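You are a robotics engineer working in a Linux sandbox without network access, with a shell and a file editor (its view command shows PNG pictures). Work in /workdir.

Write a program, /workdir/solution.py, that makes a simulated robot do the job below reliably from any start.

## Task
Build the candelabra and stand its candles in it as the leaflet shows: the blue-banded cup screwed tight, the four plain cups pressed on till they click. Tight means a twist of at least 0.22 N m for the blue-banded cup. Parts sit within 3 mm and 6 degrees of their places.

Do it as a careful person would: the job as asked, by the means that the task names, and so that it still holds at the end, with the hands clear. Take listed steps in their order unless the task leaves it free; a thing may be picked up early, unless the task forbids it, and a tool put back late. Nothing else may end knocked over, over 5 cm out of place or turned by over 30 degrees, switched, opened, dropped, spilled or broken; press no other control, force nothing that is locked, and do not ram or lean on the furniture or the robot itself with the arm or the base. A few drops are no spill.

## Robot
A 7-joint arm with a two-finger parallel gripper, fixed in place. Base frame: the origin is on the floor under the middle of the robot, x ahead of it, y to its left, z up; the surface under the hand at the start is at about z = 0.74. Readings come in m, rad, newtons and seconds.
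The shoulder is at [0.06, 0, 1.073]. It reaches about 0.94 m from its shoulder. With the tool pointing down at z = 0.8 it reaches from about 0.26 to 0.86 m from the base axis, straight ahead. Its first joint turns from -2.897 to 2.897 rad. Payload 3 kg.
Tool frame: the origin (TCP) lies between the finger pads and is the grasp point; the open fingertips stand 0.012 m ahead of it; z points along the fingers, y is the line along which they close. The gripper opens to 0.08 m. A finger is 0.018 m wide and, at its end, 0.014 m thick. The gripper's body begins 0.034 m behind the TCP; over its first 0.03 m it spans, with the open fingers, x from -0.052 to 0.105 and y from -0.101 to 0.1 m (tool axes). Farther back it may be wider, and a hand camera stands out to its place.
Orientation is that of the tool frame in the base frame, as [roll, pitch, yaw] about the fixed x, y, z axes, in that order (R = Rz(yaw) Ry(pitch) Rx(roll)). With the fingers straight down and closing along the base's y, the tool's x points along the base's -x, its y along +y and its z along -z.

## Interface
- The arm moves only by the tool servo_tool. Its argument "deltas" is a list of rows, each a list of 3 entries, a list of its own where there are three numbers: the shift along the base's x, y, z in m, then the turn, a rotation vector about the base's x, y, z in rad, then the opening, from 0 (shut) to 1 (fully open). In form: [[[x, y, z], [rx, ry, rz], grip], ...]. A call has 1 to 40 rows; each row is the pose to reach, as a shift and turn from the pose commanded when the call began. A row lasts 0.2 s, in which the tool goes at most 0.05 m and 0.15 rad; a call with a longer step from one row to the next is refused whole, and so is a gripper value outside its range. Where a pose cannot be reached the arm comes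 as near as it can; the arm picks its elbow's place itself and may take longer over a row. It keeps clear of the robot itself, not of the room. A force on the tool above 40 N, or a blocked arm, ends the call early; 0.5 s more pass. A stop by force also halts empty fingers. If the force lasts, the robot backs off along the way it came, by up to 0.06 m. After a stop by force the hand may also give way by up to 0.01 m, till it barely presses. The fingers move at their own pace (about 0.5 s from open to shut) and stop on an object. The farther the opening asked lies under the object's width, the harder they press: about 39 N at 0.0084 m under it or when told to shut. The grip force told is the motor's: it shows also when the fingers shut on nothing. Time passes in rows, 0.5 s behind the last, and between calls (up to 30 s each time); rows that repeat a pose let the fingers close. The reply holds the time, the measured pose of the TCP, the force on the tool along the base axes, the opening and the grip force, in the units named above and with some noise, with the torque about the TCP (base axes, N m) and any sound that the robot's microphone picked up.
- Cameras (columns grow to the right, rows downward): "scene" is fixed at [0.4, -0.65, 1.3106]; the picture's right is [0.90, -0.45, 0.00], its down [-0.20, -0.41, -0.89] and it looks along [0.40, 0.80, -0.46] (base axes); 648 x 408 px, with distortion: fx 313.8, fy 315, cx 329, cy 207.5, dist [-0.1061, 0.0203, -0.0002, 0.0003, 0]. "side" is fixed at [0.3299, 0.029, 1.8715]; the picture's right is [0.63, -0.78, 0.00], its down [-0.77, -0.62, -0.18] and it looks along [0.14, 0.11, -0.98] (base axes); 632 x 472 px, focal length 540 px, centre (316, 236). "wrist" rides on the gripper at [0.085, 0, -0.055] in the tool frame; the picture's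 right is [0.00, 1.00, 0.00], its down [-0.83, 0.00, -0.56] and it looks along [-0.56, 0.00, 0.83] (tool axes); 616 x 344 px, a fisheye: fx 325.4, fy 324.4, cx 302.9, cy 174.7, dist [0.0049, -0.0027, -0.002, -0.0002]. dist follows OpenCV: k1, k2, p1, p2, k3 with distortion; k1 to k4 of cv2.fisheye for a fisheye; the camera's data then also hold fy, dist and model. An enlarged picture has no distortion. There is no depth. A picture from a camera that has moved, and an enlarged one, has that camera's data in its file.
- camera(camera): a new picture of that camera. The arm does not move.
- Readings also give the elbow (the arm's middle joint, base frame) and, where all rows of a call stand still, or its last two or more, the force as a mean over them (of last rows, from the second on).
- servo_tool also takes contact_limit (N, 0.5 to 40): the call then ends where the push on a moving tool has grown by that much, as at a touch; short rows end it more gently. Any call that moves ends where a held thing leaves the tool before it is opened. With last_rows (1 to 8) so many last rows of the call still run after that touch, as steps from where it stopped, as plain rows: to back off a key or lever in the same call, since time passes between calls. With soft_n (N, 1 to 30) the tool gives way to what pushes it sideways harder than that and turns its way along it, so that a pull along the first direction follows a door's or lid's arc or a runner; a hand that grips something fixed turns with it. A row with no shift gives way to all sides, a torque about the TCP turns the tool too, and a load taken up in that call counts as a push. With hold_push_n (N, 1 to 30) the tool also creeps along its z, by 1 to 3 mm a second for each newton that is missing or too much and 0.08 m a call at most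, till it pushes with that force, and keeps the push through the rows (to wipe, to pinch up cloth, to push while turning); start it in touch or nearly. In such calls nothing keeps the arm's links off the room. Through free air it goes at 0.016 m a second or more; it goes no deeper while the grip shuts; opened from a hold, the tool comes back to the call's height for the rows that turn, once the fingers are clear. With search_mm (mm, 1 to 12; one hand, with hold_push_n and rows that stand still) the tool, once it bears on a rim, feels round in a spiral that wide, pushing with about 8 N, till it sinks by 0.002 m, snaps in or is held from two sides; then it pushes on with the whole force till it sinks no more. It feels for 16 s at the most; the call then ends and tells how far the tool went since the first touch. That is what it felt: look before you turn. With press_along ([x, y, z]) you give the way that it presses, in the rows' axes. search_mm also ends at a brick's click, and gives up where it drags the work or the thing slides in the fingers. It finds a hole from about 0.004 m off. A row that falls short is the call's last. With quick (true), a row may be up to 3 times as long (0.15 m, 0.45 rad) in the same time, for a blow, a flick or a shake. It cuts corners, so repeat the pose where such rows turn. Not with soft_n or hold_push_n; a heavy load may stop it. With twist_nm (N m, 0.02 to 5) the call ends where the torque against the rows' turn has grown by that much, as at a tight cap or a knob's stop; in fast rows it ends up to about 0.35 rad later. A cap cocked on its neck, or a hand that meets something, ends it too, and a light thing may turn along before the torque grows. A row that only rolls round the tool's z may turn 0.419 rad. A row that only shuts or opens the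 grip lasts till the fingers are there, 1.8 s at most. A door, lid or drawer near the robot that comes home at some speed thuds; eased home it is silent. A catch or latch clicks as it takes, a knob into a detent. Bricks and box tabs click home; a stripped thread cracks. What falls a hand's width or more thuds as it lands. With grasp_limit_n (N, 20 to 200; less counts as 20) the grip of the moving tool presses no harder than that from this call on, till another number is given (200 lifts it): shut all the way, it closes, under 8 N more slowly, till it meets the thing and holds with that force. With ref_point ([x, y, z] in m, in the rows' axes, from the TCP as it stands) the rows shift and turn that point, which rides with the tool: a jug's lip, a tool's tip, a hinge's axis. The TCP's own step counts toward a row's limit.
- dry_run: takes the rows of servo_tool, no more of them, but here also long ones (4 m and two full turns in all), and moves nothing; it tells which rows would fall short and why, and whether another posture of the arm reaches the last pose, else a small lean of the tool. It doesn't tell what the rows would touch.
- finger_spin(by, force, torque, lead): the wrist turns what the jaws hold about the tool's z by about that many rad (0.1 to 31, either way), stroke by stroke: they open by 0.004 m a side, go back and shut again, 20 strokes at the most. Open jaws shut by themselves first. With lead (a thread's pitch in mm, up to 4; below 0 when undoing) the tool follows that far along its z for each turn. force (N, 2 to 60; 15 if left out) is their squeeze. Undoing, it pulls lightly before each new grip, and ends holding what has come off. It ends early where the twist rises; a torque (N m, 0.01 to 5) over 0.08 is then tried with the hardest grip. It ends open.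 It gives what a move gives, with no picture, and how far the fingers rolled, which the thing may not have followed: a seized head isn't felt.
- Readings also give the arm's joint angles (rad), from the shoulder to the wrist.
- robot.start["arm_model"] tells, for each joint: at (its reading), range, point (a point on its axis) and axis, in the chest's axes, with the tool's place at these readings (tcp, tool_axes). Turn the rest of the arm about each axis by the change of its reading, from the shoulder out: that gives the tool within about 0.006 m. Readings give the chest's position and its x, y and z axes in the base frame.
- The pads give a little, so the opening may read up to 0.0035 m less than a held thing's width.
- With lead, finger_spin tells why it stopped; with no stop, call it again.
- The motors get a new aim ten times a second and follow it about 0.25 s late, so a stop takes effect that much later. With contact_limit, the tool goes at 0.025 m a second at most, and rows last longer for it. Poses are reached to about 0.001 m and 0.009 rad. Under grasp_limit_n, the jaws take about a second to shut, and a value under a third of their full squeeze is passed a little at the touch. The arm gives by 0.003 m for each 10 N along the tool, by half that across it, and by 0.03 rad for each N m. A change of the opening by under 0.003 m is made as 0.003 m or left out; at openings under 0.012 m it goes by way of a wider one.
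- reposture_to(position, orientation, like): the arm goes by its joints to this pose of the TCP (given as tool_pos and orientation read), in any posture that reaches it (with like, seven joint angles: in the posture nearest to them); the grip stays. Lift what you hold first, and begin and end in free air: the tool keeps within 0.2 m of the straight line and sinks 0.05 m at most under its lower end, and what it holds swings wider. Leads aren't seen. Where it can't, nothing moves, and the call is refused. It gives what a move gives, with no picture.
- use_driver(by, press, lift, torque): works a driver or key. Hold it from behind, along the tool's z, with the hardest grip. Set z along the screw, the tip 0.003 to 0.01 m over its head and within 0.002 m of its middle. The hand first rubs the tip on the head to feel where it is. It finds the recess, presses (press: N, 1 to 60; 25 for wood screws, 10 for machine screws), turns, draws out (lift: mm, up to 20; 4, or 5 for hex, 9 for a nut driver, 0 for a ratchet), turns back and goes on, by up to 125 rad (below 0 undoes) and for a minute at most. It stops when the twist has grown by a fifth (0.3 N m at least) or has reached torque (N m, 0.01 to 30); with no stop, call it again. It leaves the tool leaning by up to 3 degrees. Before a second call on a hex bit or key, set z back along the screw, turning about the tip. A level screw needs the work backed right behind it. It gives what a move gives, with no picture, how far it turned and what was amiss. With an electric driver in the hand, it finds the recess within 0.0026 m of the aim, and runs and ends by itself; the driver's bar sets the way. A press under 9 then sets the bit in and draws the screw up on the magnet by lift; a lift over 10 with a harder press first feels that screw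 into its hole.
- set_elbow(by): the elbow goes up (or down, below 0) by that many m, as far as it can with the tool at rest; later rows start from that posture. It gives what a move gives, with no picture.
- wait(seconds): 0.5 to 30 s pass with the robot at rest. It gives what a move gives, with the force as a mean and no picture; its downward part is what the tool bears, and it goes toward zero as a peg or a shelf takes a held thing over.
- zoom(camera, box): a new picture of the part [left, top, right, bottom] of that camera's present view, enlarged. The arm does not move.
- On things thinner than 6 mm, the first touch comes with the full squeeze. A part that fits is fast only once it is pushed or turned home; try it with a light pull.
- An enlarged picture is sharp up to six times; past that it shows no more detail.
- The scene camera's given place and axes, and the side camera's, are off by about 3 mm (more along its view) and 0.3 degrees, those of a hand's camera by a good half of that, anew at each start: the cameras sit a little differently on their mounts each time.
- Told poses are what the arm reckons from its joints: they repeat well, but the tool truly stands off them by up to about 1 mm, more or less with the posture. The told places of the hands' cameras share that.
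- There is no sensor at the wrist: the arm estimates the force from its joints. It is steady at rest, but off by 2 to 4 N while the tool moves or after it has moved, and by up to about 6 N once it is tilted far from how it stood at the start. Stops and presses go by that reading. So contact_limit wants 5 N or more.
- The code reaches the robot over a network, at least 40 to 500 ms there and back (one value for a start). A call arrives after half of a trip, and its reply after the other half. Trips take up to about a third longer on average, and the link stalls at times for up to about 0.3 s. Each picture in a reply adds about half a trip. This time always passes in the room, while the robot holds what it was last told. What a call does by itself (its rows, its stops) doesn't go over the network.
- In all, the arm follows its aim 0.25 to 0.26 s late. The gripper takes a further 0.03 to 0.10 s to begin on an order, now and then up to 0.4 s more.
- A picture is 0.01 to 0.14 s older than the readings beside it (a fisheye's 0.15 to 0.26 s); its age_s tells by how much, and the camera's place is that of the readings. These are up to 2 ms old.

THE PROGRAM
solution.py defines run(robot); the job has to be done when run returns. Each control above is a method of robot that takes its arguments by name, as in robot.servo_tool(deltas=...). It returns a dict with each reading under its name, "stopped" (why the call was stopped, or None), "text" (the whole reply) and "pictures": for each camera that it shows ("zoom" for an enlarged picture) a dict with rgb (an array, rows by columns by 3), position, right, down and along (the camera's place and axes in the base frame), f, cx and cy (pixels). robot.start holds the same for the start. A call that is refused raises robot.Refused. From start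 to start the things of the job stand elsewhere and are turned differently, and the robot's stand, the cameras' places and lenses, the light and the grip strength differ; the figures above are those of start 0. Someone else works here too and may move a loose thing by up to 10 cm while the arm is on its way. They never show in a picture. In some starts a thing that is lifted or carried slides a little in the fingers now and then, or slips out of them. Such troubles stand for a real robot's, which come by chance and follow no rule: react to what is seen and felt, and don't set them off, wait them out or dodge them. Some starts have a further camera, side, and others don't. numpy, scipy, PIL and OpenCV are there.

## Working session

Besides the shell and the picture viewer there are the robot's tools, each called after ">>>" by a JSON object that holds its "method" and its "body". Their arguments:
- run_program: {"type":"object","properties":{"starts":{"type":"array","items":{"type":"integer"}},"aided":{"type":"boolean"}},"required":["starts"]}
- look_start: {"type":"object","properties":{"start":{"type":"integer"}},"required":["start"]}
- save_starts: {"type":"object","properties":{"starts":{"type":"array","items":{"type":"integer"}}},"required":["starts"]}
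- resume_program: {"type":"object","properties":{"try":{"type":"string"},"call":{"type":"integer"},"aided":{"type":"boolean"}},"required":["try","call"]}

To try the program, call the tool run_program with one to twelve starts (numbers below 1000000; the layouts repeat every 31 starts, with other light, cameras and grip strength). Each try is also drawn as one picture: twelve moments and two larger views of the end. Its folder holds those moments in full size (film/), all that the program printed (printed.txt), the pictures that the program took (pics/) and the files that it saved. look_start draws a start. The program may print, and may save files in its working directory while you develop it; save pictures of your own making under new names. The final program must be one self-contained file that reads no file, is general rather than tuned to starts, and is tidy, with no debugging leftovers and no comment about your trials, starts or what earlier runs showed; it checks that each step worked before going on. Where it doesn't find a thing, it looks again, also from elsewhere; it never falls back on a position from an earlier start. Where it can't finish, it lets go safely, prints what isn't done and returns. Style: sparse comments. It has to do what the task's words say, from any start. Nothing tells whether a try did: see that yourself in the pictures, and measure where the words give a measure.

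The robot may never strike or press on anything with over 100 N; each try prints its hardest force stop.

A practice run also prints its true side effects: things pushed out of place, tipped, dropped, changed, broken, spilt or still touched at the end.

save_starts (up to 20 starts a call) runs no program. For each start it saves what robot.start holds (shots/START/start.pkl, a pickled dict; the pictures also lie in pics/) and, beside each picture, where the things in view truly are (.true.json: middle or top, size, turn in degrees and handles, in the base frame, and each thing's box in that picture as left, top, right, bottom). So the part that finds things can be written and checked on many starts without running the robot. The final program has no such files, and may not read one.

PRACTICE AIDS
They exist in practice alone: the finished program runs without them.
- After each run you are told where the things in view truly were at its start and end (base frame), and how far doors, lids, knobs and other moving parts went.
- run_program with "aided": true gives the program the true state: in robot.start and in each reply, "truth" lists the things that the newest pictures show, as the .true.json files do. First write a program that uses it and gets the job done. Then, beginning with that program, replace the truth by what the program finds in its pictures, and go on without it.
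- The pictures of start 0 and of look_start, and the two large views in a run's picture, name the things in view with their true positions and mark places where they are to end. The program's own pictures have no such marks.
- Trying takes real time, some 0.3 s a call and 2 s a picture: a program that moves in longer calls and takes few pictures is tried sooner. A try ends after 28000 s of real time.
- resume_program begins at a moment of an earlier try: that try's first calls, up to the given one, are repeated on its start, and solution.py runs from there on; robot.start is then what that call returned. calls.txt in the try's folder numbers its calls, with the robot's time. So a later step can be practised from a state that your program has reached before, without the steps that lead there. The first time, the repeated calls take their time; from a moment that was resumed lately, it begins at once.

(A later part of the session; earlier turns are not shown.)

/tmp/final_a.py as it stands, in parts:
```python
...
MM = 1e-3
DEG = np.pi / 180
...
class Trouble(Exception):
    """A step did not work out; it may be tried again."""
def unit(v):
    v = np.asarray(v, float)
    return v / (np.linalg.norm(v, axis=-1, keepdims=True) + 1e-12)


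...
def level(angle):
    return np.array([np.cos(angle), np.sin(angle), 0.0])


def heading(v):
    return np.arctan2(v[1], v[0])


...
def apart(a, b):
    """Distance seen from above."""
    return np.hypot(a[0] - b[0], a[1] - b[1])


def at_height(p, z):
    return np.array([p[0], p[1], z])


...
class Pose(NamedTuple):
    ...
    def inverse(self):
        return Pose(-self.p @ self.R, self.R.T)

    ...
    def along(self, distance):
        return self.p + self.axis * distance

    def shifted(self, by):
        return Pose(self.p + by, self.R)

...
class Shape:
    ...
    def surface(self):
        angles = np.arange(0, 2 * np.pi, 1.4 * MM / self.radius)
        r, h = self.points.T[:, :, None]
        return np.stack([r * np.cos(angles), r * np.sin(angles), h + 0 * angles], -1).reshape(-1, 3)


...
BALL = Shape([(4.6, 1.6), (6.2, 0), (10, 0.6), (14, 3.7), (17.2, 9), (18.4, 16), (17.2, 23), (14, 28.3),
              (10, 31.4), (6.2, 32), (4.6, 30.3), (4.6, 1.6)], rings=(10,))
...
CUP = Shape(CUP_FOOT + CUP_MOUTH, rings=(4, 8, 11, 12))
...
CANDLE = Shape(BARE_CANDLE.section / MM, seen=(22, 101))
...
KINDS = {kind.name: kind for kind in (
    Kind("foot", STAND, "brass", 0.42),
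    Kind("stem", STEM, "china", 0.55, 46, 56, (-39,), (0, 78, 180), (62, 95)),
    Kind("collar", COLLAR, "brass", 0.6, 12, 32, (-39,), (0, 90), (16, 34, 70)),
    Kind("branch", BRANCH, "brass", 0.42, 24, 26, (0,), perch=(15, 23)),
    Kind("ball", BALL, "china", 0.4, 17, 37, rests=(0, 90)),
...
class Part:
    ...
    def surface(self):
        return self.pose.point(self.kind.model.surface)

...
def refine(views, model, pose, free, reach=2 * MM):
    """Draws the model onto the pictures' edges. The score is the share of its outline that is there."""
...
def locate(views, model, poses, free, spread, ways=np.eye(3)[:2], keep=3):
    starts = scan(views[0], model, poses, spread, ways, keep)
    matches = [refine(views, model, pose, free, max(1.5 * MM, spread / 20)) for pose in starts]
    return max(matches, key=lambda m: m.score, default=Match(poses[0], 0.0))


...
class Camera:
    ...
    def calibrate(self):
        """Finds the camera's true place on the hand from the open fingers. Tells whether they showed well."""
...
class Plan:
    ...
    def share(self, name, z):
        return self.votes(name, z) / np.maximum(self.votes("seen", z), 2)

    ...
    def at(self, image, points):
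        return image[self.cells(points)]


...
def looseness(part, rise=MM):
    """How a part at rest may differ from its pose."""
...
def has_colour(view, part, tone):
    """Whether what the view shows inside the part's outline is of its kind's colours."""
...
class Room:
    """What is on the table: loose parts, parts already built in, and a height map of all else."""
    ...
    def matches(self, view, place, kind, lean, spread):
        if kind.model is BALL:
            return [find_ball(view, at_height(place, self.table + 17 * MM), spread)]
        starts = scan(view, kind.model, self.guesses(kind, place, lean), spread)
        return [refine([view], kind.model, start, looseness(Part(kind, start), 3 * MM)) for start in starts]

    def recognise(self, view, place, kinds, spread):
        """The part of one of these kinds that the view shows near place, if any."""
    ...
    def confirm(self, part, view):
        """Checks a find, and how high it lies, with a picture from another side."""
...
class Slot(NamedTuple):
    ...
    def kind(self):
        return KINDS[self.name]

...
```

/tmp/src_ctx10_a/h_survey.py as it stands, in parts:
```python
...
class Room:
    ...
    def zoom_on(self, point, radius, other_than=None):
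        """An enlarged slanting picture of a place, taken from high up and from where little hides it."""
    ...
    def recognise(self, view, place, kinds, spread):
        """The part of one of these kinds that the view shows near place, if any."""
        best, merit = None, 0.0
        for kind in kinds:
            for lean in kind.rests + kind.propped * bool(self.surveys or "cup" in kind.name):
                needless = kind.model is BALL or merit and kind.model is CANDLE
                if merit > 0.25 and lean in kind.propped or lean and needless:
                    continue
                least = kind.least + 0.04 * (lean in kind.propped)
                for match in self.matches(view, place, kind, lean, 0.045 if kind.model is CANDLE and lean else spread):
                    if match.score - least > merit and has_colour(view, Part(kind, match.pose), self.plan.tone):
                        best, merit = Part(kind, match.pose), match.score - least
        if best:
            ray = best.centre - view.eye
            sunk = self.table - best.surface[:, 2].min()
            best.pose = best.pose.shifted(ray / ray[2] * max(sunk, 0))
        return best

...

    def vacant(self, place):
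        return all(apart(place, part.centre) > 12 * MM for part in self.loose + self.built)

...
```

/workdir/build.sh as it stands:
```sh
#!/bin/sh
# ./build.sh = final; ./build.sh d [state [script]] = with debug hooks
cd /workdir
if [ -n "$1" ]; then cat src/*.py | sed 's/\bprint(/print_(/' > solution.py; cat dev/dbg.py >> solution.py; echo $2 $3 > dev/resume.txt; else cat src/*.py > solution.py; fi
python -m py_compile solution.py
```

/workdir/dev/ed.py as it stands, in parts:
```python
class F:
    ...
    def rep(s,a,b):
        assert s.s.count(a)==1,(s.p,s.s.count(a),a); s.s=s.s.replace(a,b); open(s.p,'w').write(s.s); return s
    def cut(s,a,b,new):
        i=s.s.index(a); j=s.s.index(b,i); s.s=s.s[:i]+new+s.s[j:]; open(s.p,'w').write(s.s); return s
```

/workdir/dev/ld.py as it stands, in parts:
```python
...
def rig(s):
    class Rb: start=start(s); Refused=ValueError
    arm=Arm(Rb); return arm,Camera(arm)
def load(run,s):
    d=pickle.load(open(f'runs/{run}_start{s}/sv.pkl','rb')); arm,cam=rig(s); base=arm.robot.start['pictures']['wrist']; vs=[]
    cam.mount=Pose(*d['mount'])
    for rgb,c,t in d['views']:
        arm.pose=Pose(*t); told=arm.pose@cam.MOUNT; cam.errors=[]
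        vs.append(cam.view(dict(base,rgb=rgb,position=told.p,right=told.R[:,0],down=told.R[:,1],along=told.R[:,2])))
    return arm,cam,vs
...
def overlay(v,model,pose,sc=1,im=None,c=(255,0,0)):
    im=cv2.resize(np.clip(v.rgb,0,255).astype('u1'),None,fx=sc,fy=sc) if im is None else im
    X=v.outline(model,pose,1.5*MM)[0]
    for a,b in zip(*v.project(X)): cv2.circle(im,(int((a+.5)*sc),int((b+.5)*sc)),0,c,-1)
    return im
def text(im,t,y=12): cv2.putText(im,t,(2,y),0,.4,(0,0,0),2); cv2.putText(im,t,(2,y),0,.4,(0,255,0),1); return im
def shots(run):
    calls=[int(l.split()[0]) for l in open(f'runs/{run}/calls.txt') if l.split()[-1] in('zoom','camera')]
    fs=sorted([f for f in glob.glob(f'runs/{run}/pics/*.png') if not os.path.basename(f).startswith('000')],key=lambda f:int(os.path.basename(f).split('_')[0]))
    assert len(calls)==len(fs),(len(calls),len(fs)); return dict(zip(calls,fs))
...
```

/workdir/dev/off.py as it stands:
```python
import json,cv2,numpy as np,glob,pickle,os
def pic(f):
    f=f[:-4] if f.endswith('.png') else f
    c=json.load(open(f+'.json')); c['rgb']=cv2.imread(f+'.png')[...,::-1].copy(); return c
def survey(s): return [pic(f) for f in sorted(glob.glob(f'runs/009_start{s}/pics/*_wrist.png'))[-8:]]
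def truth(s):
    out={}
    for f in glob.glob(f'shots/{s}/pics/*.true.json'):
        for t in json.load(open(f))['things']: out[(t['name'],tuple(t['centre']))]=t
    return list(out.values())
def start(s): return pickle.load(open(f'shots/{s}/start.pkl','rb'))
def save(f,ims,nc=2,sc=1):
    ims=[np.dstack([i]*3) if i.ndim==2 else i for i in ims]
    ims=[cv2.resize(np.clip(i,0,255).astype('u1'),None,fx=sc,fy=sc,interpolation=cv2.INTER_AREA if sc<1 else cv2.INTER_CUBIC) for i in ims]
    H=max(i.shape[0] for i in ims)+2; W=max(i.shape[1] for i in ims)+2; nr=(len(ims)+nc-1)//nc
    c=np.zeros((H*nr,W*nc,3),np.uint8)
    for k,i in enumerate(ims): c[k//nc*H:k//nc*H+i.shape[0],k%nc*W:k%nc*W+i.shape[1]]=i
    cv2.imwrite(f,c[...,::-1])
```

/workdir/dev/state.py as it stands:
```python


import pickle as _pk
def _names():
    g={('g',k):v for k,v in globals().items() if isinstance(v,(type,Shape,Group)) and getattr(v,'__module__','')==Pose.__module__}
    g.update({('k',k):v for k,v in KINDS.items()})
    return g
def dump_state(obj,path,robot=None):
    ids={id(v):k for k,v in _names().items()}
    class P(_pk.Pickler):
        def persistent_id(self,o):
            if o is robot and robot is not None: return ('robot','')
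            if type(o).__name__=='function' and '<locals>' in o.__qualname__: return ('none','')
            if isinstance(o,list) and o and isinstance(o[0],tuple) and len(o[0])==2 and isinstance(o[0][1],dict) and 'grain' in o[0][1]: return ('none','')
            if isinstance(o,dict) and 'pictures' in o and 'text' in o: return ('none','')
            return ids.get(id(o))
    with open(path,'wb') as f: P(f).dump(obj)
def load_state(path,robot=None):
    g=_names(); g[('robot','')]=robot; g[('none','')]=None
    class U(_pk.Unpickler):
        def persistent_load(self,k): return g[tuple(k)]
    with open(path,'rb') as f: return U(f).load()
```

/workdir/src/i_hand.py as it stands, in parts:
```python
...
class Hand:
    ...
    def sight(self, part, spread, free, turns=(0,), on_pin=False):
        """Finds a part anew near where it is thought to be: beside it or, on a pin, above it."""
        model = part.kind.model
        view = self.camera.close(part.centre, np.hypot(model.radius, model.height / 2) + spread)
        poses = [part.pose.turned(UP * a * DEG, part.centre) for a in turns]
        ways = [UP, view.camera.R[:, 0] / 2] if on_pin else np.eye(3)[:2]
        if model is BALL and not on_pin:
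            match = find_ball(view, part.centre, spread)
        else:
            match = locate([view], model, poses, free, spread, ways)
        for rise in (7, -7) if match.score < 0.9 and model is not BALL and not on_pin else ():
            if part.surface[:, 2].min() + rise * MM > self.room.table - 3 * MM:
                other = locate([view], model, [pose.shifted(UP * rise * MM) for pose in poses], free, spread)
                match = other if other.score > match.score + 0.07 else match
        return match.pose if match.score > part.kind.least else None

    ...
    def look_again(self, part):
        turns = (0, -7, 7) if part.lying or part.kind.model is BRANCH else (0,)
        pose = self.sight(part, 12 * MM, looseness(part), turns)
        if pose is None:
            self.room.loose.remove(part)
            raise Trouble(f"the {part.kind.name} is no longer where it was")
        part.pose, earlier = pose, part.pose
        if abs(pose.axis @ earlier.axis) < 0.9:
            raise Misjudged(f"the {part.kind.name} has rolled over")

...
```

```bash
cd /workdir && cat > dev/rp.py <<'E'
# replay helpers for runs of the final build (no state pickles)
import json
exec(open('dev/ld.py').read())
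class Rp:
    def __init__(s,run):
        s.run=run; s.sh=shots(run); s.arm,s.cam=rig(0); s.room=Room(s.arm,s.cam); s.room.table=.74
        zs=[n for n,f in s.sh.items() if 'zoom' in f][:2]; it=iter(zs); s.view(zs[0]); s.cam.close=lambda *a:s.view(next(it)); s.cam.calibrate()
        s.sweeps=[]
        for n,f in s.sh.items():
            if 'wrist' in f:
                if s.sweeps and n-s.sweeps[-1][-1]<8: s.sweeps[-1].append(n)
                else: s.sweeps.append([n])
    def view(s,n,width=.08):
        p=pic(s.sh[n]); told=Pose(np.array(p['position']),np.array([p[k] for k in('right','down','along')]).T)
        s.arm.pose=told@s.cam.MOUNT.inverse(); s.cam.errors=[]; s.arm.width=width; return s.cam.view(p)
    def chart(s,k): s.room.chart([s.view(n) for n in s.sweeps[k]],.74)
    def aim(s,n,z=.76):
        p=json.load(open(s.sh[n][:-4]+'.json')); a=np.array(p['along']); e=np.array(p['position']); return e+a*(z-e[2])/a[2]
    def zooms(s,x,y,r=.035,a=0,b=1e9): return [n for n,f in s.sh.items() if 'zoom' in f and a<=n<=b and n>8 and apart(s.aim(n),(x/1e3,y/1e3))<r]
E
cat > dev/t7.py <<'E'
exec(open('dev/rp.py').read())
r=Rp('044_start20'); zs=r.zooms(453,287,a=1500); print(zs)
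for k in (-1,):
    r.chart(k); room=r.room; P=np.array([.453,.287,0]); print('tone',room.plan.tone,'fixed',room.plan.at(room.fixed,P),'top',room.plan.at(room.top,P),'brass',room.plan.at(room.plan.share('brass',.756),P))
ims=[]
for n in zs[::max(1,len(zs)//8)][:8]:
    v=r.view(n); place=at_height(r.aim(n),0); out=[]
    best=max(((m.score,l,m) for l in (0,87.5,180) for m in room.matches(v,place,KINDS['plain cup'],l,.018)),key=lambda x:x[0]); m=best[2]
    c=has_colour(v,Part(KINDS['plain cup'],m.pose),room.plan.tone); print(n,'%.2f'%m.score,best[1],c,m.pose.along(.019)*1e3)
    ims.append(text(overlay(v,CUP,m.pose,300/v.rgb.shape[0]),'%d %.2f %s'%(n,m.score,c)))
save('pics/t.png',ims,4)
E
python dev/t7.py
```

```text
[1618, 1628, 1639, 1642, 1645, 1648, 1751, 1754, 1808, 1811, 1930, 1933, 1984, 1987, 2254, 2257, 2293, 2296, 2409, 2412, 2442, 2445, 2564, 2567, 2597, 2600, 2712, 2715, 2748, 2751, 2858, 2861, 2891, 2894, 3041, 3134, 3137, 3161, 3164, 3274, 3277, 3310, 3313, 3413, 3416, 3449, 3452, 3562, 3565, 3589, 3592, 3702, 3705, 3738, 3741, 3844, 3847, 3874, 3877, 3983, 3986, 4022, 4025]
tone [0.03 0.09 5.08] fixed 0.04 top True brass 1.0
1618 0.10 180 False [462.11 279.52 758.63]
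1754 0.78 87.5 True [452.95 288.37 750.68]
2254 0.80 87.5 True [456.05 286.73 751.34]
2445 0.79 87.5 True [452.58 288.42 750.66]
2748 0.77 87.5 True [455.46 284.94 750.92]
3134 0.79 87.5 True [455.99 286.93 751.36]
3313 0.81 87.5 True [452.72 288.6  750.84]
3589 0.79 87.5 True [455.65 285.18 750.8 ]
```

```bash
cd /workdir && cat > dev/t7.py <<'E'
exec(open('dev/rp.py').read())
r=Rp('044_start20'); r.chart(-1); room=r.room; room.surveys=2; ims=[]
for a,b in ((1751,1754),(2254,2257),(2409,2412),(3134,3137)):
    v,o=r.view(a),r.view(b); part=room.recognise(v,at_height(r.aim(a),0),[KINDS['plain cup']],.018)
    room.zoom_on=lambda *a:o; ray=unit(v.eye-part.centre); ways=[ray,unit(np.cross(ray,o.eye-part.centre))/10]
    m=locate([o,v],CUP,[part.pose],looseness(part,5*MM),30*MM,ways); p2=room.recognise(o,at_height(r.aim(b),0),[KINDS['plain cup']],.018)
    d=lambda p:'%s lean %.0f@%.0f'%(p.along(.019)*1e3,p.lean/DEG,heading(p.axis)/DEG)
    print(a,d(part.pose),'| joint %.2f'%m.score,d(m.pose),'| alone',d(p2.pose),room.confirm(part,v), 'single %.2f %.2f'%(refine([v],CUP,part.pose,looseness(part)).score,refine([o],CUP,p2.pose,looseness(part)).score))
    ims+=[overlay(v,CUP,m.pose,300/v.rgb.shape[0]),overlay(o,CUP,m.pose,300/o.rgb.shape[0])]
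save('pics/t.png',ims,4)
E
python dev/t7.py
```

```text
1751 [453.57 285.68 754.74] lean 88@163 | joint 0.48 [454.38 288.51 753.4 ] lean 87@163 | alone [455.01 288.56 754.57] lean 87@163 None single 0.79 0.77
2254 [455.02 285.24 754.76] lean 88@163 | joint 0.49 [456.45 287.3  750.03] lean 88@163 | alone [454.81 288.75 754.59] lean 87@163 None single 0.79 0.79
2409 [455.31 285.66 754.78] lean 88@163 | joint 0.46 [457.49 288.85 747.51] lean 88@163 | alone [454.71 288.52 754.6 ] lean 87@163 None single 0.79 0.78
3134 [454.96 285.45 754.75] lean 88@163 | joint 0.49 [456.31 287.41 750.27] lean 88@163 | alone [454.65 288.73 754.57] lean 87@163 None single 0.79 0.78
```

```bash
cd /workdir && cat > /tmp/e4.py <<'E'
exec(open('dev/ed.py').read())
f=F('src/h_survey.py')
f.cut('''        if best:
            ray = best.centre''','''    def vacant(self''','''        return best and self.unsunk(best, view)

    def clearance(self, part):
        return part.surface[:, 2].min() - self.table

    def unsunk(self, part, view):
        """Draws a part that seems to reach into the table nearer to the camera."""
        ray = part.centre - view.eye
        return Part(part.kind, part.pose.shifted(ray / ray[2] * max(-self.clearance(part), 0)))

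    def doubtful(self, part):
        """Whether one picture is too little: a lying candle is mere straight lines, and a propped part has no level."""
        if part.kind.model is CANDLE:
            return part.lying
        propped = abs(part.pose.lean / DEG - part.rest) > 8 or not part.upright and self.clearance(part) > 4 * MM
        return propped and self.surveys and part.kind.model is not BALL

    def confirm(self, part, view):
        """Checks a find, and how high it lies, with a picture from another side."""
        model, ray = part.kind.model, unit(view.eye - part.centre)
        other = self.zoom_on(part.centre, np.hypot(model.radius, model.height / 2) + 25 * MM, view)
        if not other:
            return part
        ways = [ray, unit(np.cross(ray, other.eye - part.centre)) / 5]
        match = locate([other], model, [part.pose], looseness(part), 30 * MM, ways)
        return self.unsunk(Part(part.kind, match.pose), other) if match.score > part.kind.least - 0.08 else None

    def identify(self, place, kinds, spread=18 * MM):
        size = max(max(kind.model.radius, kind.model.height * 0.6) for kind in kinds)
        view = self.zoom_on(at_height(place, self.table + min(size * 0.6, 0.05)), size + spread + 2 * MM)
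        part = view and self.recognise(view, place, kinds, spread)
        return self.confirm(part, view) if part and self.doubtful(part) else part

''')
f=F('src/i_hand.py')
f.rep('''            self.room.loose.remove(part)
            raise Trouble(f"the {part.kind.name} is no longer''','''            self.room.loose.remove(part)
            self.room.strangers.append(part.centre)
            raise Trouble(f"the {part.kind.name} is no longer''')
f.rep("if part.surface[:, 2].min() + rise * MM > self.room.table - 3 * MM:","if self.room.clearance(part) + rise * MM > -3 * MM:")
E
python /tmp/e4.py; cat > dev/t7.py <<'E'
exec(open('dev/rp.py').read())
d=lambda p:p and '%s %s lean %.0f low %.1f'%(p.kind.name,p.centre*1e3,p.pose.lean/DEG,p.surface[:,2].min()*1e3-740)
for spec in sys.argv[1:]:
    run,name,*pairs=spec.split(','); r=Rp(run); r.chart(0); room=r.room; room.surveys=2
    for a in map(int,pairs):
        a=min(n for n in r.sh if n>=a); b=min(n for n in r.sh if n>a)
        v,o=r.view(a),r.view(b); part=room.recognise(v,at_height(r.aim(a),0),[KINDS[name]],.018)
        room.zoom_on=lambda *a:o
        print(run,a,b,d(part),'| doubt',part and bool(room.doubtful(part)),'|',part and d(room.confirm(part,v)))
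E
python dev/t7.py "044_start20,plain cup,1751,2254,2409,3134" "041_start13,pan,270" "041_start13,blue candle,291" "041_start1,stem,216" "041_start4,collar,198" "041_start8,cream candle,231"; grep -c . runs/040_start135/calls.txt; grep SURVEY runs/040_start135/log.txt | cut -c1-220
```

```text
044_start20 1751 1754 plain cup [453.57 285.68 754.74] lean 88 low 0.0 | doubt False | plain cup [455.04 288.54 754.61] lean 87 low 0.0
044_start20 2254 2257 plain cup [455.02 285.24 754.76] lean 88 low 0.0 | doubt False | plain cup [454.82 288.75 754.6 ] lean 87 low 0.0
044_start20 2409 2412 plain cup [455.31 285.66 754.78] lean 88 low 0.0 | doubt False | plain cup [454.71 288.52 754.6 ] lean 87 low 0.0
044_start20 3134 3137 plain cup [454.96 285.45 754.75] lean 88 low 0.0 | doubt False | plain cup [454.65 288.73 754.57] lean 87 low 0.0
041_start13 272 275 None | doubt None | None
041_start13 293 296 blue candle [794.74 110.72 751.09] lean 91 low 0.0 | doubt True | blue candle [794.46 111.94 751.12] lean 91 low 0.0
041_start1 218 221 stem [743.14 -40.46 766.34] lean 75 low 0.0 | doubt False | stem [744.03 -41.27 765.26] lean 77 low 0.0
041_start4 200 203 collar [395.08 272.5  756.15] lean 89 low 0.0 | doubt False | collar [393.3  270.8  756.01] lean 90 low 0.0
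041_start8 233 236 cream candle [713.69  63.01 751.03] lean 91 low 0.0 | doubt True | cream candle [715.42  63.55 751.91] lean 92 low 0.2
234
[183 t308] SURVEY table 0.7386 {'foot': 1, 'pan': 5, 'stem': 1, 'branch': 1, 'blue-banded cup': 1, 'plain cup': 4, 'ball': 1, 'collar': 1, 'blue candle': 4, 'cream candle': 1} cpu 103
```

```bash
cd /workdir && cat > dev/t8.py <<'E'
exec(open('dev/rp.py').read())
d=lambda p:p and '%s %s lean %.0f low %.1f'%(p.kind.name,(p.centre*1e3).round(),p.pose.lean/DEG,p.surface[:,2].min()*1e3-740)
for spec in sys.argv[1:]:
    run,name,a,b=spec.split(','); r=Rp(run); r.chart(0); room=r.room; room.surveys=2
    zs=[n for n,f in r.sh.items() if 'zoom' in f and int(a)<=n<=int(b)]
    for n,m in zip(zs,zs[1:]):
        if apart(r.aim(n,.77),r.aim(m,.77))<.04 and m-n<5:
            v,o=r.view(n),r.view(m); part=room.recognise(v,at_height(r.aim(n,.77),0),[KINDS[name]],.018); room.zoom_on=lambda *a:o
            if part: print(run,n,m,d(part),'| doubt',bool(room.doubtful(part)),'|',d(room.confirm(part,v)))
E
timeout 570 python dev/t8.py "044_start20,stem,190,410" "044_start22,plain cup,610,880"
```

```text
044_start20 197 200 stem [762.  -3. 775.] lean 1 low 0.0 | doubt False | stem [764.  -1. 776.] lean 0 low 0.8
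044_start20 203 206 stem [762.  -2. 775.] lean 1 low 0.0 | doubt False | stem [765.  -1. 775.] lean 0 low 0.0
044_start20 276 279 stem [762.  -3. 775.] lean 1 low 0.0 | doubt False | stem [765.  -2. 776.] lean 1 low 0.7
044_start20 405 408 stem [762.  -2. 775.] lean 1 low 0.0 | doubt False | stem [764.   0. 775.] lean 0 low 0.3
044_start22 811 814 plain cup [569. 177. 755.] lean 87 low 0.0 | doubt False | plain cup [566. 181. 755.] lean 88 low 0.0
044_start22 853 856 plain cup [569. 177. 755.] lean 87 low 0.0 | doubt False | plain cup [565. 181. 755.] lean 88 low 0.0
```

```bash
cd /workdir && ./build.sh && awk 'length>120{print FILENAME": "FNR}' solution.py; cp solution.py /tmp/final_b.py
```

```text
(no output)
```

>>> {"method": "run_program", "body": {"starts": [24,25,26,27]}}

```text
start 24: the program ran to its end; ended at 2073 s after 834 calls; force stops 0; side effects: none; picture: runs/045_start24/film.png
truly, at the start (base frame, m): candelabra foot middle [0.549, 0.401, 0.834], turned 41.0 degrees; china stem middle [0.779, -0.057, 0.775], turned -55.0 degrees; brass collar middle [0.581, 0.248, 0.747], turned 44.0 degrees; four-armed branch middle [0.665, 0.101, 0.765], turned 63.0 degrees; china ball middle [0.434, 0.321, 0.756], turned -103.0 degrees; drip pan middle [0.206, 0.498, 0.765], turned -44.0 degrees; blue taper candle middle [0.82, 0.232, 0.796], turned -42.0 degrees; drip pan middle [0.269, 0.438, 0.765], turned -44.0 degrees; blue taper candle middle [0.859, 0.196, 0.796], turned -42.0 degrees; drip pan middle [0.332, 0.377, 0.765], turned -44.0 degrees; blue taper candle middle [0.898, 0.161, 0.796], turned -42.0 degrees; drip pan middle [0.291, 0.524, 0.765], turned -44.0 degrees; blue taper candle middle [0.742, 0.304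, 0.796], turned -42.0 degrees; drip pan middle [0.355, 0.463, 0.765], turned -44.0 degrees; cream taper candle middle [0.781, 0.268, 0.796], turned -42.0 degrees; plain brass cup middle [0.536, 0.542, 0.754], turned -79.0 degrees
truly, at the end (base frame, m): candelabra foot middle [0.549, 0.4, 0.834], turned 40.0 degrees; china stem middle [0.549, 0.4, 0.803], turned -44.0 degrees; brass collar middle [0.549, 0.4, 0.845], turned 18.0 degrees; four-armed branch middle [0.549, 0.4, 0.861], turned 85.0 degrees; china ball middle [0.549, 0.399, 0.898], turned -111.0 degrees; drip pan middle [0.549, 0.4, 0.919], turned -50.0 degrees; blue taper candle middle [0.54, 0.312, 0.943], turned -39.0 degrees; drip pan middle [0.461, 0.408, 0.877], turned -58.0 degrees; blue taper candle middle [0.461, 0.408, 0.943], turned -41.0 degrees; drip pan middle [0.557, 0.487, 0.877], turned -90.0 degrees; blue taper candle middle [0.636, 0.391, 0.943], turned -54.0 degrees; drip pan middle [0.541, 0.312, 0.877], turned -11.0 degrees; blue taper candle middle [0.557, 0.488, 0.943], turned -28.0 degrees; drip pan middle [0.637, 0.391, 0.877], turned -29.0 degrees; cream taper candle middle [0.549, 0.399, 0.985], turned -48.0 degrees; plain brass cup middle [0.557, 0.487, 0.895], turned -152.0 degrees
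Trouble: the stem is no longer where it was
Trouble: the part slipped out of the fingers
Trouble: the part slipped out of the fingers
The candelabra is built and its candles stand.

start 25: the program ran to its end; ended at 1712 s after 690 calls; force stops 0; side effects: none; picture: runs/045_start25/film.png
truly, at the start (base frame, m): candelabra foot middle [0.495, 0.403, 0.834], turned 154.0 degrees; china stem middle [0.716, 0.042, 0.775], turned -46.0 degrees; brass collar middle [0.312, 0.285, 0.747], turned -82.0 degrees; four-armed branch middle [0.576, 0.124, 0.765], turned 0.0 degrees; china ball middle [0.199, 0.338, 0.756], turned -31.0 degrees; drip pan middle [0.151, 0.557, 0.765], turned -52.0 degrees; blue taper candle middle [0.723, 0.25, 0.796], turned -38.0 degrees; drip pan middle [0.205, 0.489, 0.765], turned -52.0 degrees; blue taper candle middle [0.765, 0.218, 0.796], turned -38.0 degrees; drip pan middle [0.259, 0.421, 0.765], turned -52.0 degrees; blue taper candle middle [0.807, 0.186, 0.796], turned -38.0 degrees; drip pan middle [0.239, 0.572, 0.765], turned -52.0 degrees; blue taper candle middle [0.639, 0.315, 0.796], turned -38.0 degrees; drip pan middle [0.293, 0.503, 0.765], turned -52.0 degrees; cream taper candle middle [0.681, 0.283, 0.796], turned -38.0 degrees; plain brass cup middle [0.233, 0.771, 0.754], turned 164.0 degrees
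truly, at the end (base frame, m): candelabra foot middle [0.495, 0.403, 0.834], turned 154.0 degrees; china stem middle [0.495, 0.404, 0.803], turned -50.0 degrees; brass collar middle [0.495, 0.402, 0.845], turned -85.0 degrees; four-armed branch middle [0.495, 0.403, 0.861], turned -3.0 degrees; china ball middle [0.495, 0.404, 0.898], turned -26.0 degrees; drip pan middle [0.407, 0.407, 0.877], turned -77.0 degrees; blue taper candle middle [0.407, 0.407, 0.943], turned -33.0 degrees; drip pan middle [0.583, 0.399, 0.877], turned -30.0 degrees; blue taper candle middle [0.49, 0.315, 0.943], turned -32.0 degrees; drip pan middle [0.495, 0.403, 0.919], turned -55.0 degrees; blue taper candle middle [0.499, 0.491, 0.943], turned -34.0 degrees; drip pan middle [0.49, 0.315, 0.877], turned -121.0 degrees; blue taper candle middle [0.583, 0.399, 0.943], turned -30.0 degrees; drip pan middle [0.499, 0.491, 0.877], turned -49.0 degrees; cream taper candle middle [0.494, 0.403, 0.985], turned -40.0 degrees; plain brass cup middle [0.583, 0.399, 0.895], turned -128.0 degrees
The candelabra is built and its candles stand.

start 26: the program ran to its end; ended at 1958 s after 800 calls; force stops 0; side effects: none; picture: runs/045_start26/film.png
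truly, at the start (base frame, m): candelabra foot middle [0.504, 0.517, 0.834], turned 35.0 degrees; china stem middle [0.864, 0.368, 0.775], turned 46.0 degrees; brass collar middle [0.397, 0.449, 0.747], turned -57.0 degrees; four-armed branch middle [0.57, 0.189, 0.765], turned 0.0 degrees; china ball middle [0.438, 0.397, 0.756], turned 76.0 degrees; drip pan middle [0.105, 0.617, 0.765], turned -45.0 degrees; blue taper candle middle [0.731, 0.279, 0.796], turned -47.0 degrees; drip pan middle [0.166, 0.555, 0.765], turned -45.0 degrees; blue taper candle middle [0.767, 0.241, 0.796], turned -47.0 degrees; drip pan middle [0.228, 0.494, 0.765], turned -45.0 degrees; blue taper candle middle [0.803, 0.202, 0.796], turned -47.0 degrees; drip pan middle [0.19, 0.641, 0.765], turned -45.0 degrees; blue taper candle middle [0.658, 0.356, 0.796], turned -47.0 degrees; drip pan middle [0.252, 0.579, 0.765], turned -45.0 degrees; cream taper candle middle [0.694, 0.318, 0.796], turned -47.0 degrees; plain brass cup middle [0.306, 0.46, 0.754], turned 5.0 degrees
truly, at the end (base frame, m): candelabra foot middle [0.504, 0.518, 0.834], turned 35.0 degrees; china stem middle [0.503, 0.517, 0.803], turned 57.0 degrees; brass collar middle [0.504, 0.518, 0.845], turned -65.0 degrees; four-armed branch middle [0.505, 0.518, 0.861], turned 4.0 degrees; china ball middle [0.504, 0.518, 0.898], turned 52.0 degrees; drip pan middle [0.417, 0.513, 0.877], turned -34.0 degrees; blue taper candle middle [0.417, 0.512, 0.943], turned -51.0 degrees; drip pan middle [0.499, 0.605, 0.877], turned -66.0 degrees; blue taper candle middle [0.51, 0.43, 0.943], turned -48.0 degrees; drip pan middle [0.504, 0.518, 0.919], turned -41.0 degrees; blue taper candle middle [0.499, 0.606, 0.943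], turned -53.0 degrees; drip pan middle [0.592, 0.525, 0.877], turned -61.0 degrees; blue taper candle middle [0.592, 0.524, 0.943], turned -54.0 degrees; drip pan middle [0.51, 0.43, 0.877], turned -2.0 degrees; cream taper candle middle [0.504, 0.518, 0.985], turned -42.0 degrees; plain brass cup middle [0.499, 0.606, 0.895], turned 38.0 degrees
Trouble: the part slipped out of the fingers
Trouble: the part slipped out of the fingers
Trouble: the part slipped out of the fingers
Trouble: the part slipped out of the fingers
The candelabra is built and its candles stand.

start 27: the program ran to its end; ended at 1672 s after 698 calls; force stops 0; side effects: none; picture: runs/045_start27/film.png
truly, at the start (base frame, m): candelabra foot middle [0.47, 0.442, 0.834], turned -45.0 degrees; china stem middle [0.837, 0.322, 0.775], turned 94.0 degrees; brass collar middle [0.379, 0.325, 0.747], turned -43.0 degrees; four-armed branch middle [0.566, 0.199, 0.765], turned -1.0 degrees; china ball middle [0.317, 0.418, 0.756], turned -92.0 degrees; drip pan middle [0.105, 0.617, 0.765], turned -45.0 degrees; blue taper candle middle [0.725, 0.279, 0.796], turned -45.0 degrees; drip pan middle [0.166, 0.555, 0.765], turned -45.0 degrees; blue taper candle middle [0.762, 0.242, 0.796], turned -45.0 degrees; drip pan middle [0.228, 0.494, 0.765], turned -45.0 degrees; blue taper candle middle [0.8, 0.204, 0.796], turned -45.0 degrees; drip pan middle [0.19, 0.641, 0.765], turned -45.0 degrees; blue taper candle middle [0.65, 0.354, 0.796], turned -45.0 degrees; drip pan middle [0.252, 0.579, 0.765], turned -45.0 degrees; cream taper candle middle [0.687, 0.317, 0.796], turned -45.0 degrees; plain brass cup middle [0.346, 0.513, 0.754], turned 145.0 degrees
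truly, at the end (base frame, m): candelabra foot middle [0.47, 0.442, 0.834], turned -45.0 degrees; china stem middle [0.47, 0.442, 0.803], turned 66.0 degrees; brass collar middle [0.471, 0.442, 0.845], turned -36.0 degrees; four-armed branch middle [0.471, 0.442, 0.861], turned 2.0 degrees; china ball middle [0.471, 0.443, 0.898], turned -97.0 degrees; drip pan middle [0.471, 0.443, 0.919], turned -43.0 degrees; blue taper candle middle [0.468, 0.53, 0.943], turned -38.0 degrees; drip pan middle [0.468, 0.53, 0.877], turned -67.0 degrees; blue taper candle middle [0.383, 0.438, 0.943], turned -52.0 degrees; drip pan middle [0.383, 0.439, 0.877], turned -21.0 degrees; blue taper candle middle [0.559, 0.445, 0.943], turned -48.0 degrees; drip pan middle [0.559, 0.445, 0.877], turned -18.0 degrees; blue taper candle middle [0.474, 0.354, 0.943], turned -49.0 degrees; drip pan middle [0.475, 0.354, 0.877], turned -64.0 degrees; cream taper candle middle [0.471, 0.442, 0.985], turned -42.0 degrees; plain brass cup middle [0.559, 0.445, 0.895], turned -139.0 degrees
The candelabra is built and its candles stand.
```

```bash
cd /workdir; cat > dev/ends.py <<'E'
import sys,glob,cv2,numpy as np
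ims=[]
for run in sys.argv[1:]:
    f=sorted(glob.glob(f'runs/{run}/pics/*_zoom.png'),key=lambda f:int(f.split('/')[-1].split('_')[0]))[-1]
    im=cv2.resize(cv2.imread(f),(380,380),interpolation=cv2.INTER_AREA); cv2.putText(im,run,(4,18),0,.6,(0,0,0),3); cv2.putText(im,run,(4,18),0,.6,(0,255,0),1); ims.append(im)
cv2.imwrite('pics/t.png',np.hstack(ims))
E
python dev/ends.py 045_start24 045_start25 045_start26 045_start27 && echo ok
```

```text
ok
```

View /workdir/pics/t.png

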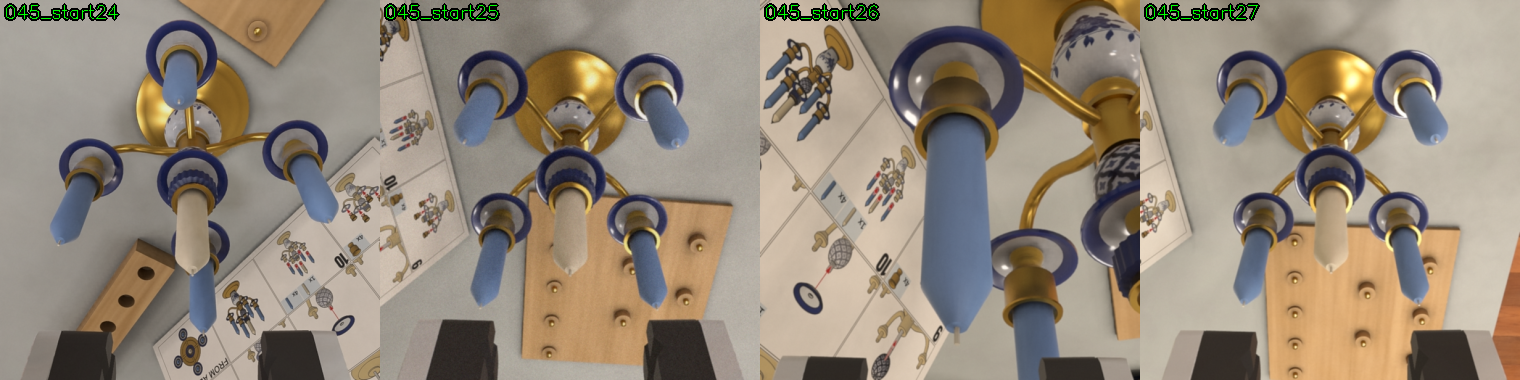

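>>> {"method": "run_program", "body": {"starts": [28,29,30,51]}}

```text
start 28: the program ran to its end; ended at 1486 s after 691 calls; force stops 0; side effects: none; picture: runs/046_start28/film.png
truly, at the start (base frame, m): candelabra foot middle [0.485, 0.442, 0.834], turned 52.0 degrees; china stem middle [0.696, 0.119, 0.775], turned -59.0 degrees; brass collar middle [0.593, 0.494, 0.747], turned -152.0 degrees; four-armed branch middle [0.574, 0.243, 0.765], turned -33.0 degrees; china ball middle [0.399, 0.328, 0.756], turned -19.0 degrees; drip pan middle [0.092, 0.649, 0.765], turned -44.0 degrees; blue taper candle middle [0.773, 0.317, 0.796], turned -52.0 degrees; drip pan middle [0.154, 0.588, 0.765], turned -44.0 degrees; blue taper candle middle [0.806, 0.276, 0.796], turned -52.0 degrees; drip pan middle [0.216, 0.527, 0.765], turned -44.0 degrees; blue taper candle middle [0.838, 0.234, 0.796], turned -52.0 degrees; drip pan middle [0.177, 0.674, 0.765], turned -44.0 degrees; blue taper candle middle [0.708, 0.401, 0.796], turned -52.0 degrees; drip pan middle [0.24, 0.613, 0.765], turned -44.0 degrees; cream taper candle middle [0.741, 0.359, 0.796], turned -52.0 degrees; plain brass cup middle [0.105, 0.738, 0.76], turned 40.0 degrees
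truly, at the end (base frame, m): candelabra foot middle [0.485, 0.443, 0.834], turned 52.0 degrees; china stem middle [0.485, 0.442, 0.803], turned -58.0 degrees; brass collar middle [0.485, 0.443, 0.845], turned -156.0 degrees; four-armed branch middle [0.485, 0.442, 0.861], turned 2.0 degrees; china ball middle [0.484, 0.443, 0.898], turned -20.0 degrees; drip pan middle [0.573, 0.445, 0.877], turned -19.0 degrees; blue taper candle middle [0.397, 0.439, 0.943], turned -45.0 degrees; drip pan middle [0.484, 0.443, 0.919], turned -43.0 degrees; blue taper candle middle [0.488, 0.354, 0.943], turned -58.0 degrees; drip pan middle [0.481, 0.53, 0.877], turned -38.0 degrees; blue taper candle middle [0.572, 0.446, 0.943], turned -56.0 degrees; drip pan middle [0.488, 0.354, 0.877], turned -80.0 degrees; blue taper candle middle [0.481, 0.531, 0.943], turned -31.0 degrees; drip pan middle [0.398, 0.439, 0.877], turned -22.0 degrees; cream taper candle middle [0.485, 0.443, 0.985], turned -51.0 degrees; plain brass cup middle [0.481, 0.53, 0.895], turned 44.0 degrees
Trouble: the part slipped out of the fingers
The candelabra is built and its candles stand.

start 29: the program ran to its end; ended at 2093 s after 819 calls; force stops 0; side effects: none; picture: runs/046_start29/film.png
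truly, at the start (base frame, m): candelabra foot middle [0.486, 0.315, 0.834], turned -37.0 degrees; china stem middle [0.746, -0.021, 0.775], turned -52.0 degrees; brass collar middle [0.232, 0.288, 0.747], turned -174.0 degrees; four-armed branch middle [0.608, 0.107, 0.765], turned -1.0 degrees; china ball middle [0.393, 0.221, 0.756], turned -75.0 degrees; drip pan middle [0.152, 0.555, 0.765], turned -55.0 degrees; blue taper candle middle [0.795, 0.225, 0.796], turned -44.0 degrees; drip pan middle [0.202, 0.484, 0.765], turned -55.0 degrees; blue taper candle middle [0.833, 0.188, 0.796], turned -44.0 degrees; drip pan middle [0.252, 0.413, 0.765], turned -55.0 degrees; blue taper candle middle [0.87, 0.151, 0.796], turned -44.0 degrees; drip pan middle [0.24, 0.565, 0.765], turned -55.0 degrees; blue taper candle middle [0.719, 0.299, 0.796], turned -44.0 degrees; drip pan middle [0.291, 0.493, 0.765], turned -55.0 degrees; cream taper candle middle [0.757, 0.262, 0.796], turned -44.0 degrees; plain brass cup middle [0.385, 0.564, 0.762], turned 119.0 degrees
truly, at the end (base frame, m): candelabra foot middle [0.486, 0.315, 0.834], turned -38.0 degrees; china stem middle [0.486, 0.316, 0.803], turned -37.0 degrees; brass collar middle [0.486, 0.315, 0.845], turned 175.0 degrees; four-armed branch middle [0.486, 0.316, 0.861], turned -10.0 degrees; china ball middle [0.485, 0.316, 0.898], turned -113.0 degrees; drip pan middle [0.486, 0.315, 0.919], turned -50.0 degrees; blue taper candle middle [0.572, 0.301, 0.943], turned -45.0 degrees; drip pan middle [0.5, 0.403, 0.877], turned -88.0 degrees; blue taper candle middle [0.5, 0.403, 0.943], turned -47.0 degrees; drip pan middle [0.471, 0.229, 0.877], turned -56.0 degrees; blue taper candle middle [0.47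, 0.229, 0.943], turned -45.0 degrees; drip pan middle [0.572, 0.3, 0.877], turned -25.0 degrees; blue taper candle middle [0.399, 0.331, 0.943], turned -45.0 degrees; drip pan middle [0.399, 0.331, 0.877], turned -26.0 degrees; cream taper candle middle [0.485, 0.315, 0.985], turned -38.0 degrees; plain brass cup middle [0.471, 0.229, 0.895], turned 179.0 degrees
Trouble: the stem is no longer where it was
The candelabra is built and its candles stand.

start 30: the program ran to its end; ended at 2087 s after 780 calls; force stops 0; side effects: none; picture: runs/046_start30/film.png
truly, at the start (base frame, m): candelabra foot middle [0.602, 0.018, 0.834], turned 114.0 degrees; china stem middle [0.614, -0.423, 0.775], turned -12.0 degrees; brass collar middle [0.698, -0.104, 0.747], turned 73.0 degrees; four-armed branch middle [0.549, -0.257, 0.765], turned -8.0 degrees; china ball middle [0.483, 0.163, 0.756], turned -159.0 degrees; drip pan middle [0.563, 0.35, 0.765], turned -89.0 degrees; blue taper candle middle [0.777, -0.279, 0.796], turned -101.0 degrees; drip pan middle [0.565, 0.263, 0.765], turned -89.0 degrees; blue taper candle middle [0.766, -0.331, 0.796], turned -101.0 degrees; drip pan middle [0.567, 0.176, 0.765], turned -89.0 degrees; blue taper candle middle [0.756, -0.383, 0.796], turned -101.0 degrees; drip pan middle [0.642, 0.309, 0.765], turned -89.0 degrees; blue taper candle middle [0.798, -0.175, 0.796], turned -101.0 degrees; drip pan middle [0.644, 0.221, 0.765], turned -89.0 degrees; cream taper candle middle [0.787, -0.227, 0.796], turned -101.0 degrees; plain brass cup middle [0.779, 0.099, 0.754], turned -132.0 degrees
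truly, at the end (base frame, m): candelabra foot middle [0.602, 0.018, 0.834], turned 113.0 degrees; china stem middle [0.602, 0.018, 0.803], turned -10.0 degrees; brass collar middle [0.602, 0.017, 0.845], turned 70.0 degrees; four-armed branch middle [0.602, 0.018, 0.861], turned -44.0 degrees; china ball middle [0.602, 0.018, 0.898], turned -166.0 degrees; drip pan middle [0.603, 0.018, 0.919], turned -88.0 degrees; blue taper candle middle [0.664, 0.082, 0.943], turned -91.0 degrees; drip pan middle [0.539, 0.08, 0.877], turned -125.0 degrees; blue taper candle middle [0.541, -0.044, 0.943], turned -106.0 degrees; drip pan middle [0.666, -0.043, 0.877], turned -92.0 degrees; blue taper candle middle [0.665, -0.043, 0.943], turned -91.0 degrees; drip pan middle [0.663, 0.082, 0.877], turned -141.0 degrees; blue taper candle middle [0.539, 0.08, 0.943], turned -92.0 degrees; drip pan middle [0.542, -0.045, 0.877], turned -59.0 degrees; cream taper candle middle [0.602, 0.018, 0.985], turned -100.0 degrees; plain brass cup middle [0.664, 0.081, 0.895], turned -118.0 degrees
Trouble: the plain cup is no longer where it was
The candelabra is built and its candles stand.

start 51: the program ran to its end; ended at 1939 s after 758 calls; force stops 0; side effects: none; picture: runs/046_start51/film.png
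truly, at the start (base frame, m): candelabra foot middle [0.578, 0.463, 0.834], turned 16.0 degrees; china stem middle [0.761, -0.002, 0.775], turned -160.0 degrees; brass collar middle [0.475, 0.33, 0.747], turned 153.0 degrees; four-armed branch middle [0.675, 0.188, 0.765], turned 6.0 degrees; china ball middle [0.451, 0.271, 0.756], turned 118.0 degrees; drip pan middle [0.211, 0.581, 0.765], turned -45.0 degrees; blue taper candle middle [0.793, 0.347, 0.796], turned -42.0 degrees; drip pan middle [0.272, 0.52, 0.765], turned -45.0 degrees; blue taper candle middle [0.833, 0.311, 0.796], turned -42.0 degrees; drip pan middle [0.334, 0.458, 0.765], turned -45.0 degrees; blue taper candle middle [0.872, 0.275, 0.796], turned -42.0 degrees; drip pan middle [0.296, 0.606, 0.765], turned -45.0 degrees; blue taper candle middle [0.715, 0.418, 0.796], turned -42.0 degrees; drip pan middle [0.358, 0.544, 0.765], turned -45.0 degrees; cream taper candle middle [0.754, 0.382, 0.796], turned -42.0 degrees; plain brass cup middle [0.26, 0.416, 0.754], turned -91.0 degrees
truly, at the end (base frame, m): candelabra foot middle [0.578, 0.463, 0.834], turned 16.0 degrees; china stem middle [0.578, 0.463, 0.803], turned -150.0 degrees; brass collar middle [0.578, 0.463, 0.845], turned 108.0 degrees; four-armed branch middle [0.579, 0.463, 0.861], turned -3.0 degrees; china ball middle [0.579, 0.463, 0.898], turned 120.0 degrees; drip pan middle [0.579, 0.464, 0.919], turned -48.0 degrees; blue taper candle middle [0.491, 0.468, 0.943], turned -40.0 degrees; drip pan middle [0.574, 0.375, 0.877], turned -5.0 degrees; blue taper candle middle [0.583, 0.551, 0.943], turned -41.0 degrees; drip pan middle [0.667, 0.458, 0.877], turned 7.0 degrees; blue taper candle middle [0.573,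 0.376, 0.943], turned -51.0 degrees; drip pan middle [0.584, 0.551, 0.877], turned -43.0 degrees; blue taper candle middle [0.666, 0.458, 0.943], turned -35.0 degrees; drip pan middle [0.491, 0.468, 0.877], turned -42.0 degrees; cream taper candle middle [0.578, 0.463, 0.985], turned -15.0 degrees; plain brass cup middle [0.667, 0.458, 0.895], turned -145.0 degrees
Trouble: the part slipped out of the fingers
Trouble: the part slipped out of the fingers
The candelabra is built and its candles stand.
```

```bash
cd /workdir; python dev/ends.py 046_start28 046_start29 046_start30 046_start51
```

```text
(no output)
```

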